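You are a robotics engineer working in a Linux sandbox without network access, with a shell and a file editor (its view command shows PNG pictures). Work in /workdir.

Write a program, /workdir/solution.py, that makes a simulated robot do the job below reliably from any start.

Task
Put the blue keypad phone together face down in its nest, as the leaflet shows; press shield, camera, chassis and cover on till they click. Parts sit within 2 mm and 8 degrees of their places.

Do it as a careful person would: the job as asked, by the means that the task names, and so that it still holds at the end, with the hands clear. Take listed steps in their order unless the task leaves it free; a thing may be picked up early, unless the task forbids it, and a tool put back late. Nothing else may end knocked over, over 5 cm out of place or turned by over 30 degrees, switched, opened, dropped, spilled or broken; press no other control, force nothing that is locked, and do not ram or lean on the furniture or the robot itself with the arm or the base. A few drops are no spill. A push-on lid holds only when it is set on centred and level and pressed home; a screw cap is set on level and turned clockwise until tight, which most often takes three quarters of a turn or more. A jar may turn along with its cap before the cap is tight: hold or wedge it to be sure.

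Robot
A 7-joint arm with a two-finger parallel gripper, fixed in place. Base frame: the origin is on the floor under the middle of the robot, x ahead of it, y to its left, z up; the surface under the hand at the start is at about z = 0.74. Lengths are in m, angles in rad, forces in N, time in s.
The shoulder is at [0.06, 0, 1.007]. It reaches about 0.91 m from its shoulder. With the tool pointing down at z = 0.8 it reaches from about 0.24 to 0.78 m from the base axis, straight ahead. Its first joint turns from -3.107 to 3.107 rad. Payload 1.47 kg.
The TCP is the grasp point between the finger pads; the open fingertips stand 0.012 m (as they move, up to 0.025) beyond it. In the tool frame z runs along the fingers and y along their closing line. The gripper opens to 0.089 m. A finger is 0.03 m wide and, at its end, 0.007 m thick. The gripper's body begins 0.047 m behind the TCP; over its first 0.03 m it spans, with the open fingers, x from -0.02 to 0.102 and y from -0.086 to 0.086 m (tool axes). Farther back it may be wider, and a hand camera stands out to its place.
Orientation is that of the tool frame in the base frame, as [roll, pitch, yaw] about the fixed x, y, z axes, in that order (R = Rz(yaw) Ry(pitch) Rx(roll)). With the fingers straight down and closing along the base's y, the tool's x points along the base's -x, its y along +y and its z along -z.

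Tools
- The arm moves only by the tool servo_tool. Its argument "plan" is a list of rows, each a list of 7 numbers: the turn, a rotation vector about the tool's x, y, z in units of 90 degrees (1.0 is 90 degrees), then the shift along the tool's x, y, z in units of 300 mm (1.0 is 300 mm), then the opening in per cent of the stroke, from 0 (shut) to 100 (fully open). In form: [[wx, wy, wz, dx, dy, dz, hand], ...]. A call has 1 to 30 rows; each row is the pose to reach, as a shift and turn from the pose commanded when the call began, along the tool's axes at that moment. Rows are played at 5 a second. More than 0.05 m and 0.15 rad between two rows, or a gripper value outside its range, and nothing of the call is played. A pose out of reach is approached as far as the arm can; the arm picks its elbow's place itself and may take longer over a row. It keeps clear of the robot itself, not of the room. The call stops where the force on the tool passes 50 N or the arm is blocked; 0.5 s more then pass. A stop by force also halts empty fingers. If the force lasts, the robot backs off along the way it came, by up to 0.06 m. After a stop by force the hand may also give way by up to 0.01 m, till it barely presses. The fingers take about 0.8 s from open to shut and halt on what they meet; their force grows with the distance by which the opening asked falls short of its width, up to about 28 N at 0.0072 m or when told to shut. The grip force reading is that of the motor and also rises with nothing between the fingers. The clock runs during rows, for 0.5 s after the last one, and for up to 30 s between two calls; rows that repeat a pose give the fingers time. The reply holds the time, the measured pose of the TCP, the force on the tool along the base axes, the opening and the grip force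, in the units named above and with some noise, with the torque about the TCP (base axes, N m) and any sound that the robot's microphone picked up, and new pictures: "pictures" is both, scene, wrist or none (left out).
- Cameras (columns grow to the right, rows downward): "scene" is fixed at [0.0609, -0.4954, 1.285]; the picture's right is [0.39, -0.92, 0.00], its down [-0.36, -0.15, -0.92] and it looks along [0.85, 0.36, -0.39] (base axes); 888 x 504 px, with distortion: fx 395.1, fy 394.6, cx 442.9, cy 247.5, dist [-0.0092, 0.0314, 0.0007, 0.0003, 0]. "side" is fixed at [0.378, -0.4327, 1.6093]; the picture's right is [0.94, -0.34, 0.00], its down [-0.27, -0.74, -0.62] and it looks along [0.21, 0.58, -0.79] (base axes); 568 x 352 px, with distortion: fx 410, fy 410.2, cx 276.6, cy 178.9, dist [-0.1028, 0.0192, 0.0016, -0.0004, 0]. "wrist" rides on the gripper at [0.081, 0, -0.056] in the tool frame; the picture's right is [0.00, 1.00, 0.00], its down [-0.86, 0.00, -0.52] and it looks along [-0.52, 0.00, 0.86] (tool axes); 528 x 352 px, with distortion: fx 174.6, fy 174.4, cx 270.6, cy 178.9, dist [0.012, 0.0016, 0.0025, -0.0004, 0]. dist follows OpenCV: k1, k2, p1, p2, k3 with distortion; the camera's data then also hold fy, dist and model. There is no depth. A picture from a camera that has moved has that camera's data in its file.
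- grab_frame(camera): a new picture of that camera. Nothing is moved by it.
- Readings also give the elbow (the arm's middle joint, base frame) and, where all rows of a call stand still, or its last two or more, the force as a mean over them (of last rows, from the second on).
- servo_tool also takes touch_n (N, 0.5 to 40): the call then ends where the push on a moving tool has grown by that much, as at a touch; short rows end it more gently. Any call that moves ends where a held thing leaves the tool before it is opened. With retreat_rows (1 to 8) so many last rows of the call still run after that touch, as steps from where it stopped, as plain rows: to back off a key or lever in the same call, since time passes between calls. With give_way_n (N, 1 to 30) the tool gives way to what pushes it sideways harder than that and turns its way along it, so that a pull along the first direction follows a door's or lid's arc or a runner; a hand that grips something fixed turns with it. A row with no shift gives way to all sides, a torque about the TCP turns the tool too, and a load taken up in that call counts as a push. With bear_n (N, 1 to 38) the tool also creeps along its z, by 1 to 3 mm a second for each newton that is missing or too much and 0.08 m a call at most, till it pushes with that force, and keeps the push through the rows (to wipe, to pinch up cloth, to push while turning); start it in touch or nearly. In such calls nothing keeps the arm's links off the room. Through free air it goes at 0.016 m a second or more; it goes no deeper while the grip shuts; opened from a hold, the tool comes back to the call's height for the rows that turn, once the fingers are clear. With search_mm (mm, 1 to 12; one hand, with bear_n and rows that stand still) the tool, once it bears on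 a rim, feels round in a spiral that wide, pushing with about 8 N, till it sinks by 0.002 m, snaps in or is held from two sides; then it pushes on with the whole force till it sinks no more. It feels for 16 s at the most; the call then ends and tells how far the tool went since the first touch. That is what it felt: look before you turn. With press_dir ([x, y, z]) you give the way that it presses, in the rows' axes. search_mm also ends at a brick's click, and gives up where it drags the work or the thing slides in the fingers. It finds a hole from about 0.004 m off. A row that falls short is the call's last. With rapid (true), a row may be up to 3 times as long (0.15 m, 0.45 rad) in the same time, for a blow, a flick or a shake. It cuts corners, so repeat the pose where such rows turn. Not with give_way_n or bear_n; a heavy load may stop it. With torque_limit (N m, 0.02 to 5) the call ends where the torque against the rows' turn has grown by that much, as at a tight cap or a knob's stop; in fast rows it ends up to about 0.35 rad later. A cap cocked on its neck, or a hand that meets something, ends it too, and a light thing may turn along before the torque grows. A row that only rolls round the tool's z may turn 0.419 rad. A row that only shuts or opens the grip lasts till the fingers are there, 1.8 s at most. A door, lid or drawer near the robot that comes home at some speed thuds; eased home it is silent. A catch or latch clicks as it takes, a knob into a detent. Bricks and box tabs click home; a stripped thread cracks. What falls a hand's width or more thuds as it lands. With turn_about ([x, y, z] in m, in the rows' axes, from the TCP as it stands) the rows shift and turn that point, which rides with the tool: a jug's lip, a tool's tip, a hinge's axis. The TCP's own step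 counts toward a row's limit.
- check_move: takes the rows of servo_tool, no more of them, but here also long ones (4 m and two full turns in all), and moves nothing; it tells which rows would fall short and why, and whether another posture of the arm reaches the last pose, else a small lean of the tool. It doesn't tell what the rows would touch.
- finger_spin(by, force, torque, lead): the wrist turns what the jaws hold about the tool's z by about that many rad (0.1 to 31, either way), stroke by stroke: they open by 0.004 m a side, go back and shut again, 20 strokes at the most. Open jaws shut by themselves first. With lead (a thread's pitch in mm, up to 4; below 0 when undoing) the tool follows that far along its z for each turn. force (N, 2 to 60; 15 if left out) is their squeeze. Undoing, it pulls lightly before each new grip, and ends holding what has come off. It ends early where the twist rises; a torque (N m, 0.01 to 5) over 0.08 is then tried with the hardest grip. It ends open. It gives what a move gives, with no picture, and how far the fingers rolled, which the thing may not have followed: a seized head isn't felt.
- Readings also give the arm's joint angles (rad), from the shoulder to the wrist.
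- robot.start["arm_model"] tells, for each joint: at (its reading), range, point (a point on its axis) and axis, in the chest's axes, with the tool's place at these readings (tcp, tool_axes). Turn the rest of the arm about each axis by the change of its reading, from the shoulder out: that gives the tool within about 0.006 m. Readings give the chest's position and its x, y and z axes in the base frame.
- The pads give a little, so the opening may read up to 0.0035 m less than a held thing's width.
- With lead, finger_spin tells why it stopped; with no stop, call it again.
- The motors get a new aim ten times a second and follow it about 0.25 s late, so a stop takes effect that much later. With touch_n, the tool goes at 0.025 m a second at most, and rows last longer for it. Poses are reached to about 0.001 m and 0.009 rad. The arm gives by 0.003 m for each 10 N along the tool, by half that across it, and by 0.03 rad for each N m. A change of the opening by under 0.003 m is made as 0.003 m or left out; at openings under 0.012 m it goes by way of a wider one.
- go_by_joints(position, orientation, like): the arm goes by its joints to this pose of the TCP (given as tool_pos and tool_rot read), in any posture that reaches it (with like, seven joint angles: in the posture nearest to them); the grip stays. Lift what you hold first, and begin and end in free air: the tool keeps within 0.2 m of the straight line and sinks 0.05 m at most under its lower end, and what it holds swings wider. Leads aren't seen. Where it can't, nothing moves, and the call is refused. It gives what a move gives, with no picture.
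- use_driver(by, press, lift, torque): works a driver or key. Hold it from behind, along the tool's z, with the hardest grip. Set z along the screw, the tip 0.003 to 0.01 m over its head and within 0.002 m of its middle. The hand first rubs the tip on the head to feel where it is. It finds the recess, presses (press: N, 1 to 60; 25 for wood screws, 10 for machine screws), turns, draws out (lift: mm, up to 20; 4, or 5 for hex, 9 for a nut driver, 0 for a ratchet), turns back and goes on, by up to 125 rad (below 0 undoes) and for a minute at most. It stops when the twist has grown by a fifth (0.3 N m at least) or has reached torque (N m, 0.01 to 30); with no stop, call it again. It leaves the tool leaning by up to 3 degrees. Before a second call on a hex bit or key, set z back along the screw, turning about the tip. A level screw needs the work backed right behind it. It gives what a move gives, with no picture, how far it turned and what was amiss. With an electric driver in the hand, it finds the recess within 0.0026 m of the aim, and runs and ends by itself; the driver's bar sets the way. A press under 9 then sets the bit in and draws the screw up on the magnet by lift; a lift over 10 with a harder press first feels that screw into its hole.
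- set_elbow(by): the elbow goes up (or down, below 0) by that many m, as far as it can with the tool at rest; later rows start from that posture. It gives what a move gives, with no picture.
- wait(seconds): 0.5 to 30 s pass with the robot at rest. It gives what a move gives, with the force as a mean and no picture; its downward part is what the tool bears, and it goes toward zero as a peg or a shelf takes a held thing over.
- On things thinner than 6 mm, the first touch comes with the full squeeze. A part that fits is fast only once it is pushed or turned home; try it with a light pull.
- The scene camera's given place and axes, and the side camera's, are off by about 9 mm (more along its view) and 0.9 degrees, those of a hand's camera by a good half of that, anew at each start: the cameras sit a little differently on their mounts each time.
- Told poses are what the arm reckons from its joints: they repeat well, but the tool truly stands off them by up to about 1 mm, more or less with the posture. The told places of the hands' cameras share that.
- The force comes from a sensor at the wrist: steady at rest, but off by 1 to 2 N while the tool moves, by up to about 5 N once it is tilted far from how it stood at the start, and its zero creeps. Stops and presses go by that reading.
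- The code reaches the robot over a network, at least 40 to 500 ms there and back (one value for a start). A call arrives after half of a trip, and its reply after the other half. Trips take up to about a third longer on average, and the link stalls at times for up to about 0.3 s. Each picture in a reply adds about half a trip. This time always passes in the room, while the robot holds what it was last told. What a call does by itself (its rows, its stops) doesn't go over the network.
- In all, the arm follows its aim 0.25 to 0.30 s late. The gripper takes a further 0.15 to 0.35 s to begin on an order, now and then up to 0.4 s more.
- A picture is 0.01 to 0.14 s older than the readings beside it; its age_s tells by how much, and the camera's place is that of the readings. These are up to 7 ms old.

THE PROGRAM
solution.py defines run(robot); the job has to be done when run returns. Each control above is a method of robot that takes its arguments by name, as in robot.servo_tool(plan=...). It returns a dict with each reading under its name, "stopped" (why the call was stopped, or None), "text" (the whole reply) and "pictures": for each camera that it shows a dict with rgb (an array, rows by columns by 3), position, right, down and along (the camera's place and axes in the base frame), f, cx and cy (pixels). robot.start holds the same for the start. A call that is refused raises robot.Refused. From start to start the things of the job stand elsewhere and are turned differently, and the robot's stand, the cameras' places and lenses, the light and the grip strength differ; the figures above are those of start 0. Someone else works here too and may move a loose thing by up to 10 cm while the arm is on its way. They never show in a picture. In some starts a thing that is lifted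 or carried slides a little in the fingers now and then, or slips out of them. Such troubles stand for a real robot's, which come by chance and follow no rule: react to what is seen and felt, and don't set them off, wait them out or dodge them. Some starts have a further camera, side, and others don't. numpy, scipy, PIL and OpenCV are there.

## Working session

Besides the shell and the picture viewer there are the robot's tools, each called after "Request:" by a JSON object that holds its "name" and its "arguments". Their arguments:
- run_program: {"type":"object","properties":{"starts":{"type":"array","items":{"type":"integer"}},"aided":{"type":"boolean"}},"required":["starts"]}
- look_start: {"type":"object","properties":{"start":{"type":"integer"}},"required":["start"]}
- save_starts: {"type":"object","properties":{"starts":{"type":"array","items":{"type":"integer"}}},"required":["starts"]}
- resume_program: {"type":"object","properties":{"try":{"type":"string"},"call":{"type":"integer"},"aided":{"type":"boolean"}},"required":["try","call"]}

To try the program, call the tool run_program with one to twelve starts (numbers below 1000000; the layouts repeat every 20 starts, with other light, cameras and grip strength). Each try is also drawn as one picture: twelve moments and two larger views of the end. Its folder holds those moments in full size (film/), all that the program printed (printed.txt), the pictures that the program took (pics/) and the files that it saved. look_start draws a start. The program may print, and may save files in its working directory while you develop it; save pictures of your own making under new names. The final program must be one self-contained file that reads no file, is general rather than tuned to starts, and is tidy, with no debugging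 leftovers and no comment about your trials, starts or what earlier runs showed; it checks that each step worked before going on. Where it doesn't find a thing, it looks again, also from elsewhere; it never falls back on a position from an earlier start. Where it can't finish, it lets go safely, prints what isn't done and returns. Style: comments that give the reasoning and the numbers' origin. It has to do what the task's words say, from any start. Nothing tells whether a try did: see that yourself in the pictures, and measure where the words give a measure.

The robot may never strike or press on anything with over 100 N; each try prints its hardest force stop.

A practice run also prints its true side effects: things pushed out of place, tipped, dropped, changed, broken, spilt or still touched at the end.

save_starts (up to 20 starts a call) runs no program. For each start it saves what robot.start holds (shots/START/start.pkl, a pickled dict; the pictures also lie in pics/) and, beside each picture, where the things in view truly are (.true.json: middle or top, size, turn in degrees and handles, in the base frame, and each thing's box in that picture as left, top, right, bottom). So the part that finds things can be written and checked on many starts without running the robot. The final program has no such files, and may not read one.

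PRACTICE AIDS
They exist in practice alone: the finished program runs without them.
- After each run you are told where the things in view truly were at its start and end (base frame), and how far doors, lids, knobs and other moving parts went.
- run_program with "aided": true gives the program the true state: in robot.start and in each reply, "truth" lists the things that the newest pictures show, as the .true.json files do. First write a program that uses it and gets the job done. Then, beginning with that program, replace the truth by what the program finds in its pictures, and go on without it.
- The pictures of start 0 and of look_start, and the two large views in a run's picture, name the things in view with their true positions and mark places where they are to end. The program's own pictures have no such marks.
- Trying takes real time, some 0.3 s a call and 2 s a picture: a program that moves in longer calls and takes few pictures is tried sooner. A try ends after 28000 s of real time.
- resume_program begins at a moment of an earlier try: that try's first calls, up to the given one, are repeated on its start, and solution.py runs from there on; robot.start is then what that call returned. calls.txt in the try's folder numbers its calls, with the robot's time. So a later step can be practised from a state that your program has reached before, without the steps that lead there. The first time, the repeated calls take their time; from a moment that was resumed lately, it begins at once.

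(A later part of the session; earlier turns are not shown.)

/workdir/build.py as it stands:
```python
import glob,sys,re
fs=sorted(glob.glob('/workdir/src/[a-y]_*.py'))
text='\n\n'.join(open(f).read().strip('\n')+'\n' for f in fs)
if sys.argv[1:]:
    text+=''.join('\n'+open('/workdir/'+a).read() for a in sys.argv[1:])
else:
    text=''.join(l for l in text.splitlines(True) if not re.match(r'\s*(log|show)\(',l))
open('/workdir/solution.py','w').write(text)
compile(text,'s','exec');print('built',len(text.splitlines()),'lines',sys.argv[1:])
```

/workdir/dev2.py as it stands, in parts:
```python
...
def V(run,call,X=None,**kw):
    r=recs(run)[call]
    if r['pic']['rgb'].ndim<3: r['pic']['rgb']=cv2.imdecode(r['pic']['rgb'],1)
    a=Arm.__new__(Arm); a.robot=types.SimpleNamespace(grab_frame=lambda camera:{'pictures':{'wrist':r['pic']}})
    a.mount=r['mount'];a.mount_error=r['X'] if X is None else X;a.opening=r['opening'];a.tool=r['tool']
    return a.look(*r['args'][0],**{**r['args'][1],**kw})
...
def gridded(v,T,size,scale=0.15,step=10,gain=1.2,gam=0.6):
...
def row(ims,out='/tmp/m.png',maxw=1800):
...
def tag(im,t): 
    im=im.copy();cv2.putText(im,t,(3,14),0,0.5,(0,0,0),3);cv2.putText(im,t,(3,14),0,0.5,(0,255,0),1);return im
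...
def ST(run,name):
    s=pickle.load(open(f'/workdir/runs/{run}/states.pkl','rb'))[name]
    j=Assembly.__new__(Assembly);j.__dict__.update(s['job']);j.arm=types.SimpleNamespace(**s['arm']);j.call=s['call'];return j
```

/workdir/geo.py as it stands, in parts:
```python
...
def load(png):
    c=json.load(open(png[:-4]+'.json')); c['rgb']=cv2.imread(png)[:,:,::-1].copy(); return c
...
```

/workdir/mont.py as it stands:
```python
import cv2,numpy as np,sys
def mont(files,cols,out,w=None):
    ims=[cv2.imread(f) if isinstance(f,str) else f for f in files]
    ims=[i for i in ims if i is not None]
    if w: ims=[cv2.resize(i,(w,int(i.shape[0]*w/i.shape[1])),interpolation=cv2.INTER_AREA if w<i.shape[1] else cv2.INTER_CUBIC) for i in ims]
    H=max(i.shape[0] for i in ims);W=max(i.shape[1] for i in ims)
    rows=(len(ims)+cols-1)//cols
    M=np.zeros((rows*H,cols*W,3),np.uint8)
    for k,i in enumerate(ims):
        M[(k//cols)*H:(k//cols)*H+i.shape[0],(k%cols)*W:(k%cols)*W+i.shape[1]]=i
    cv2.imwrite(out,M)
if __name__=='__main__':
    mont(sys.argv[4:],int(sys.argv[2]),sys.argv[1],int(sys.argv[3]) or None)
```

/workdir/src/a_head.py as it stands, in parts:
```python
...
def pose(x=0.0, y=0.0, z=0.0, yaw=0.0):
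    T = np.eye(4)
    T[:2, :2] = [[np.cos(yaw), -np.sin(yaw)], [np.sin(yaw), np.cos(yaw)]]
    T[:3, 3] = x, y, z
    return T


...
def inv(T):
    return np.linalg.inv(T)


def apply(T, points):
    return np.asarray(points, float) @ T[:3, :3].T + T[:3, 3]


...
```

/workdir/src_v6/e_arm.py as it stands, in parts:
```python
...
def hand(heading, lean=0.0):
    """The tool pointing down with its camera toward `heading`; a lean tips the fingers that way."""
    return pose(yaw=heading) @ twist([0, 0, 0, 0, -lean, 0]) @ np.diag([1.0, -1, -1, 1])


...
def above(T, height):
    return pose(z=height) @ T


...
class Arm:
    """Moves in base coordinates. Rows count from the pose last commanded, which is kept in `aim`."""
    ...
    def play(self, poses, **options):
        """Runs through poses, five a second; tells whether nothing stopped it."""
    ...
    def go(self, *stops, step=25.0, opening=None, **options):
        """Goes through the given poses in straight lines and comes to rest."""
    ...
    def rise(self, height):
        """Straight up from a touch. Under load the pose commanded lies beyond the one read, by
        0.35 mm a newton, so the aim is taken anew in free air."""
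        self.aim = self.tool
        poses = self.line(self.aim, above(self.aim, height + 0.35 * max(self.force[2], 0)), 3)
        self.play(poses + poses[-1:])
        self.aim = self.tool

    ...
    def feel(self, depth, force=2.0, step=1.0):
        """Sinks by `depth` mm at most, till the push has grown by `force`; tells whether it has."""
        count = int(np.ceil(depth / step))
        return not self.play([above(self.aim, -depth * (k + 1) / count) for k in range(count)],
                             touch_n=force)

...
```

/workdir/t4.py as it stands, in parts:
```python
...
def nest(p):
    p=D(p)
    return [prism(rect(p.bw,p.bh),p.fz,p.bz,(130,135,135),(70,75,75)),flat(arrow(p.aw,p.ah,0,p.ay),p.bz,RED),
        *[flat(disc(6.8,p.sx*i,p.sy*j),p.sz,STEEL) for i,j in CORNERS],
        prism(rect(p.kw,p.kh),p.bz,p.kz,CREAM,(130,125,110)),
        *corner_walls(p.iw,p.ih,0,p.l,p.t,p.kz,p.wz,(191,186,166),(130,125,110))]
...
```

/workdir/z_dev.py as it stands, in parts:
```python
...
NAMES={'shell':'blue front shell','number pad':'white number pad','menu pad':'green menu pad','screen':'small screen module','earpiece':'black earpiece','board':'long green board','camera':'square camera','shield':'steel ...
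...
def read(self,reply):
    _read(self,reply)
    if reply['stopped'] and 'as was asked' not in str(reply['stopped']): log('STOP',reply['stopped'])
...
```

```bash
cd /workdir && cat > /tmp/a.py <<'E'
import sys;sys.path.insert(0,'/workdir')
from dev2 import *
r='038_start107';j=ST(r,'chassis')
ims=[tag(gridded(V(r,c),j.nest@pose(z=7),(100,160),0.2,0,1.3,0.7),str(c)) for c in (423,447,463)]
row(ims)
E
python /tmp/a.py; head -c 1500 runs/038_start107/calls.txt
```

```text
1 2.7 s go_by_joints
2 3.8 s servo_tool
3 3.9 s grab_frame
4 7.1 s go_by_joints
5 9.2 s servo_tool
6 9.3 s grab_frame
7 12.0 s servo_tool
8 12.2 s grab_frame
9 15.9 s servo_tool
10 16.1 s grab_frame
11 20.6 s servo_tool
12 20.8 s grab_frame
13 27.2 s servo_tool
14 27.4 s grab_frame
15 32.4 s servo_tool
16 32.6 s grab_frame
17 35.2 s servo_tool
18 35.4 s grab_frame
19 38.0 s servo_tool
20 39.7 s servo_tool
21 42.5 s servo_tool
22 43.6 s servo_tool
23 45.5 s servo_tool
24 49.4 s servo_tool
25 51.1 s servo_tool
26 53.7 s servo_tool
27 54.9 s servo_tool
28 56.8 s servo_tool
29 61.3 s servo_tool
30 61.5 s grab_frame
31 63.7 s servo_tool
32 63.8 s grab_frame
33 66.1 s servo_tool
34 66.2 s grab_frame
35 71.2 s servo_tool
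36 71.4 s grab_frame
37 73.6 s servo_tool
38 73.7 s grab_frame
39 75.9 s servo_tool
40 76.1 s grab_frame
41 110.5 s servo_tool
42 110.6 s grab_frame
43 111.9 s servo_tool
44 112.1 s grab_frame
45 115.0 s servo_tool
46 116.5 s servo_tool
47 118.6 s servo_tool
48 118.8 s grab_frame
49 121.0 s servo_tool
50 125.5 s servo_tool
51 127.2 s servo_tool
52 128.9 s servo_tool
53 130.7 s servo_tool
54 132.4 s servo_tool
55 134.1 s servo_tool
56 135.8 s servo_tool
57 137.5 s servo_tool
58 139.4 s servo_tool
59 141.3 s servo_tool
60 141.4 s grab_frame
61 145.8 s servo_tool
62 147.5 s servo_tool
63 149.2 s servo_tool
64 151.3 s servo_tool
65 152.4 s servo_tool
66 154.3 s servo_tool
67 158.4 s servo_tool
68 158.6 s grab_frame
69 161.1 s servo_tool
70 161.2 s grab_frame
71 163.1 s 
```

View /tmp/m.png

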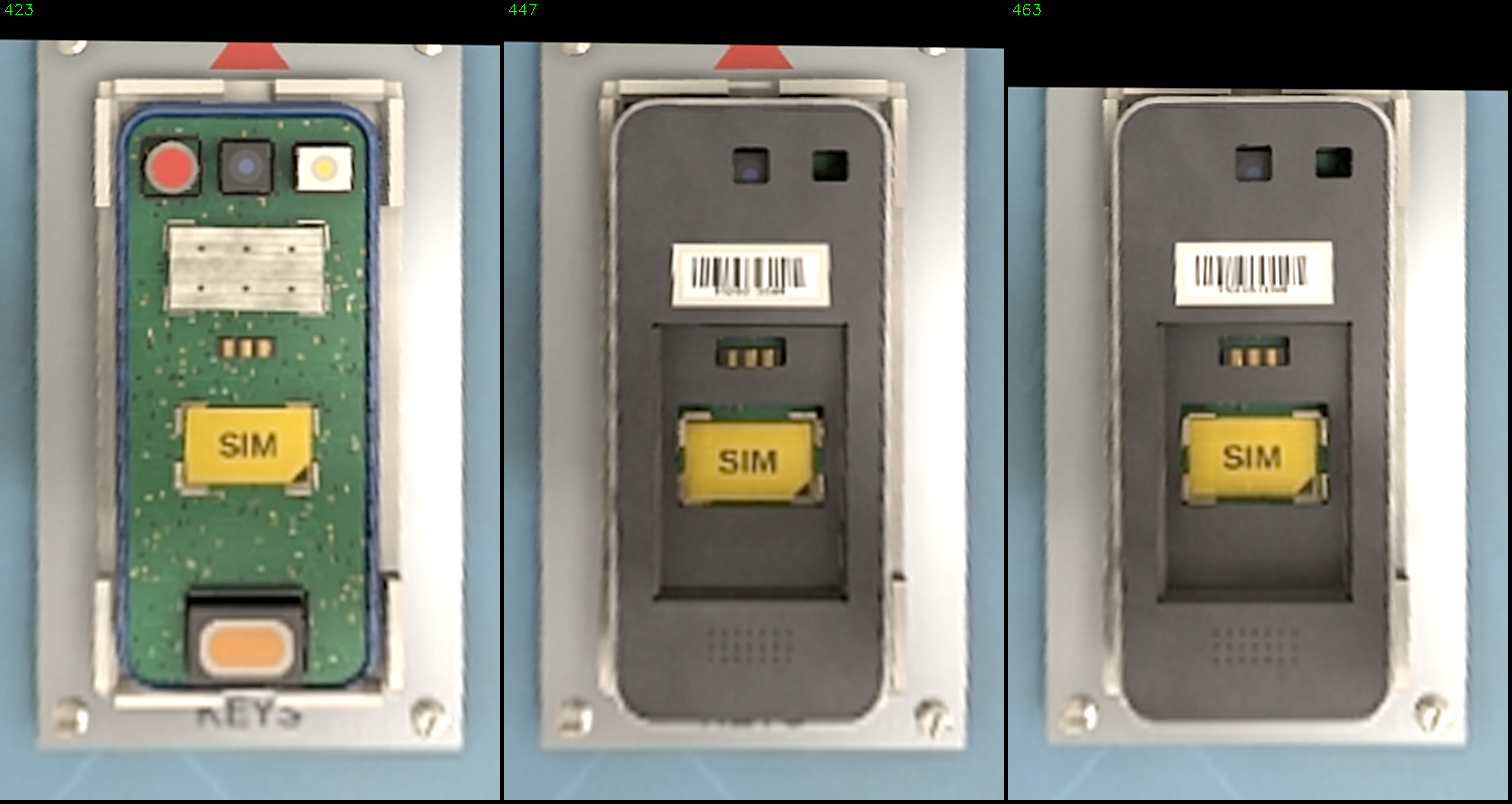

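```bash
cd /workdir && cat > x_null.py <<'E'
def run(robot):
    r=robot.grab_frame(camera='wrist')
    print(robot.start['text'][:900])
    r=robot.grab_frame(camera='scene')
    for t in r['truth']:
        if t['name'] in NAMES.values(): print(t['name'][-10:],np.round(np.array(t['centre'])*1000),t.get('yaw'),t.get('tilt'),end='; ')
E
python build.py z_dev.py x_null.py
```

```text
built 1407 lines ['z_dev.py', 'x_null.py']
```

Request:
{"name": "resume_program", "arguments": {"try": "038_start107", "call": 442, "aided": true}}

```text
start 107: the program ran to its end; ended at 859 s after 2 calls; force stops 0; side effects: kp chassis is still touched; picture: runs/039_start107/film.png
truly, at the start (base frame, m): blue front shell middle [0.412, 0.55, 0.756], turned -38.0 degrees; white number pad middle [0.73, 0.337, 0.755], turned -56.0 degrees; green menu pad middle [0.567, 0.312, 0.755], turned -56.0 degrees; long green board middle [0.272, 0.658, 0.754], turned -38.0 degrees; small screen module middle [0.689, 0.399, 0.754], turned -56.0 degrees; black earpiece middle [0.626, 0.355, 0.754], turned -56.0 degrees; white torch module middle [0.685, 0.267, 0.755], turned -56.0 degrees; coin motor middle [0.714, 0.224, 0.755], turned -56.0 degrees; ringer speaker middle [0.609, 0.25, 0.755], turned -56.0 degrees; yellow sim card middle [0.649, 0.19, 0.753], turned -56.0 degrees; small grey battery middle [0.487, 0.66, 0.756], turned -38.0 degrees; steel board shield middle [0.773, 0.273, 0.755], turned -56.0 degrees; square camera middle [0.655, 0.311, 0.755], turned -56.0 degrees; rear chassis middle [0.342, 0.604, 0.757], turned -38.0 degrees; blue battery cover middle [0.384, 0.74, 0.756], turned 52.0 degrees
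truly, at the end (base frame, m): blue front shell middle [0.524, 0.45, 0.757], turned -45.0 degrees; white number pad middle [0.498, 0.424, 0.757], turned -45.0 degrees; green menu pad middle [0.52, 0.446, 0.756], turned -45.0 degrees; long green board middle [0.522, 0.448, 0.761], turned -45.0 degrees; small screen module middle [0.541, 0.468, 0.757], turned -45.0 degrees; black earpiece middle [0.56, 0.487, 0.757], turned -45.0 degrees; white torch module middle [0.562, 0.465, 0.763], turned -65.0 degrees; coin motor middle [0.538, 0.488, 0.763], turned -45.0 degrees; ringer speaker middle [0.489, 0.416, 0.763], turned -45.0 degrees; yellow sim card middle [0.515, 0.442, 0.761], turned -45.0 degrees; small grey battery middle [0.487, 0.66, 0.756], turned -38.0 degrees; steel board shield middle [0.541, 0.468, 0.761], turned -46.0 degrees; square camera middle [0.555, 0.482, 0.762], turned -45.0 degrees; rear chassis middle [0.524, 0.45, 0.763], turned -45.0 degrees; blue battery cover middle [0.384, 0.74, 0.756], turned 52.0 degrees; module rest middle [0.673, 0.293, 0.746], turned -56.0 degrees
time: 858.6
tool_pos: [0.5234, 0.4502, 0.7799]
tool_rot: [-3.14, -0.004, 0.786]
contact_force: [0.5, 0.5, 0.3]
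moment: [0.0, -0.04, -0.01]
opening: 0.0541
grip_force: 18.2
joint angles: [0.62, 0.824, 0.206, 1.401, -0.187, 0.932, 0.089]
elbow: [0.257, 0.1542, 1.1679]
joints allow a turn about the tool's z of: [3.491, -3.491]
chest position: [0.0002, -0.0001, 1.0071]
chest axes: [[1.0, 0.0, 0.0], [0.0, 1.0, 0.0], [0.0, 0.0, 1.0]]
stopped in row 4: the force on the tool changed by as much as was asked; the commanded pose now lies on the row's line, as far along as the tool got
ront shell [524. 450. 757.] -45.0 0; number pad [498. 424. 757.] -45.0 2; n menu pad [520. 446. 756.] -45.0 0; reen board [522. 448. 761.] -45.0 1; een module [541. 468. 757.] -45.0 0; k earpiece [560. 487. 757.] -45.0 0; rch module [562. 465. 763.] -65.0 14; coin motor [538. 488. 763.] -45.0 4; er speaker [489. 416. 763.] -45.0 1; w sim card [515. 442. 761.] -45.0 1; ey battery [487. 660. 756.] -38.0 0; ard shield [541. 468. 761.] -46.0 1; are camera [555. 482. 762.] -45.0 1; ar chassis [524. 450. 763.] -45.0 0; tery cover [384. 740. 756.] 52.0 0;
```

Request:
{"name": "resume_program", "arguments": {"try": "038_start107", "call": 441, "aided": true}}

```text
start 107: the program ran to its end; ended at 857 s after 2 calls; force stops 0; side effects: kp chassis is still touched; picture: runs/040_start107/film.png
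truly, at the start (base frame, m): blue front shell middle [0.412, 0.55, 0.756], turned -38.0 degrees; white number pad middle [0.73, 0.337, 0.755], turned -56.0 degrees; green menu pad middle [0.567, 0.312, 0.755], turned -56.0 degrees; long green board middle [0.272, 0.658, 0.754], turned -38.0 degrees; small screen module middle [0.689, 0.399, 0.754], turned -56.0 degrees; black earpiece middle [0.626, 0.355, 0.754], turned -56.0 degrees; white torch module middle [0.685, 0.267, 0.755], turned -56.0 degrees; coin motor middle [0.714, 0.224, 0.755], turned -56.0 degrees; ringer speaker middle [0.609, 0.25, 0.755], turned -56.0 degrees; yellow sim card middle [0.649, 0.19, 0.753], turned -56.0 degrees; small grey battery middle [0.487, 0.66, 0.756], turned -38.0 degrees; steel board shield middle [0.773, 0.273, 0.755], turned -56.0 degrees; square camera middle [0.655, 0.311, 0.755], turned -56.0 degrees; rear chassis middle [0.342, 0.604, 0.757], turned -38.0 degrees; blue battery cover middle [0.384, 0.74, 0.756], turned 52.0 degrees
truly, at the end (base frame, m): blue front shell middle [0.524, 0.45, 0.757], turned -45.0 degrees; white number pad middle [0.498, 0.424, 0.757], turned -45.0 degrees; green menu pad middle [0.52, 0.446, 0.756], turned -45.0 degrees; long green board middle [0.522, 0.448, 0.761], turned -45.0 degrees; small screen module middle [0.541, 0.468, 0.757], turned -45.0 degrees; black earpiece middle [0.56, 0.486, 0.757], turned -45.0 degrees; white torch module middle [0.562, 0.465, 0.763], turned -65.0 degrees; coin motor middle [0.539, 0.488, 0.763], turned -47.0 degrees; ringer speaker middle [0.49, 0.416, 0.764], turned -44.0 degrees; yellow sim card middle [0.515, 0.442, 0.761], turned -45.0 degrees; small grey battery middle [0.487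, 0.66, 0.756], turned -38.0 degrees; steel board shield middle [0.541, 0.468, 0.761], turned -45.0 degrees; square camera middle [0.555, 0.482, 0.762], turned -45.0 degrees; rear chassis middle [0.523, 0.449, 0.765], turned -45.0 degrees; blue battery cover middle [0.384, 0.74, 0.756], turned 52.0 degrees; module rest middle [0.673, 0.293, 0.746], turned -56.0 degrees
time: 856.9
tool_pos: [0.5228, 0.45, 0.782]
tool_rot: [-3.14, -0.004, 0.786]
contact_force: [0.2, 0.3, -0.4]
moment: [-0.05, 0.04, 0.0]
opening: 0.0541
grip_force: 18.2
joint angles: [0.62, 0.819, 0.208, 1.405, -0.187, 0.934, 0.089]
elbow: [0.256, 0.1532, 1.1699]
joints allow a turn about the tool's z of: [3.316, -3.491]
chest position: [0.0002, -0.0001, 1.0071]
chest axes: [[1.0, 0.0, 0.0], [0.0, 1.0, 0.0], [0.0, 0.0, 1.0]]
ront shell [524. 450. 757.] -45.0 0; number pad [498. 424. 757.] -45.0 2; n menu pad [520. 446. 756.] -45.0 0; reen board [522. 448. 761.] -45.0 1; een module [541. 468. 757.] -45.0 0; k earpiece [560. 486. 757.] -45.0 0; rch module [562. 465. 763.] -65.0 13; coin motor [539. 488. 763.] -47.0 4; er speaker [490. 416. 764.] -44.0 1; w sim card [515. 442. 761.] -45.0 1; ey battery [487. 660. 756.] -38.0 0; ard shield [541. 468. 761.] -45.0 1; are camera [555. 482. 762.] -45.0 1; ar chassis [523. 449. 765.] -45.0 0; tery cover [384. 740. 756.] 52.0 0;
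```

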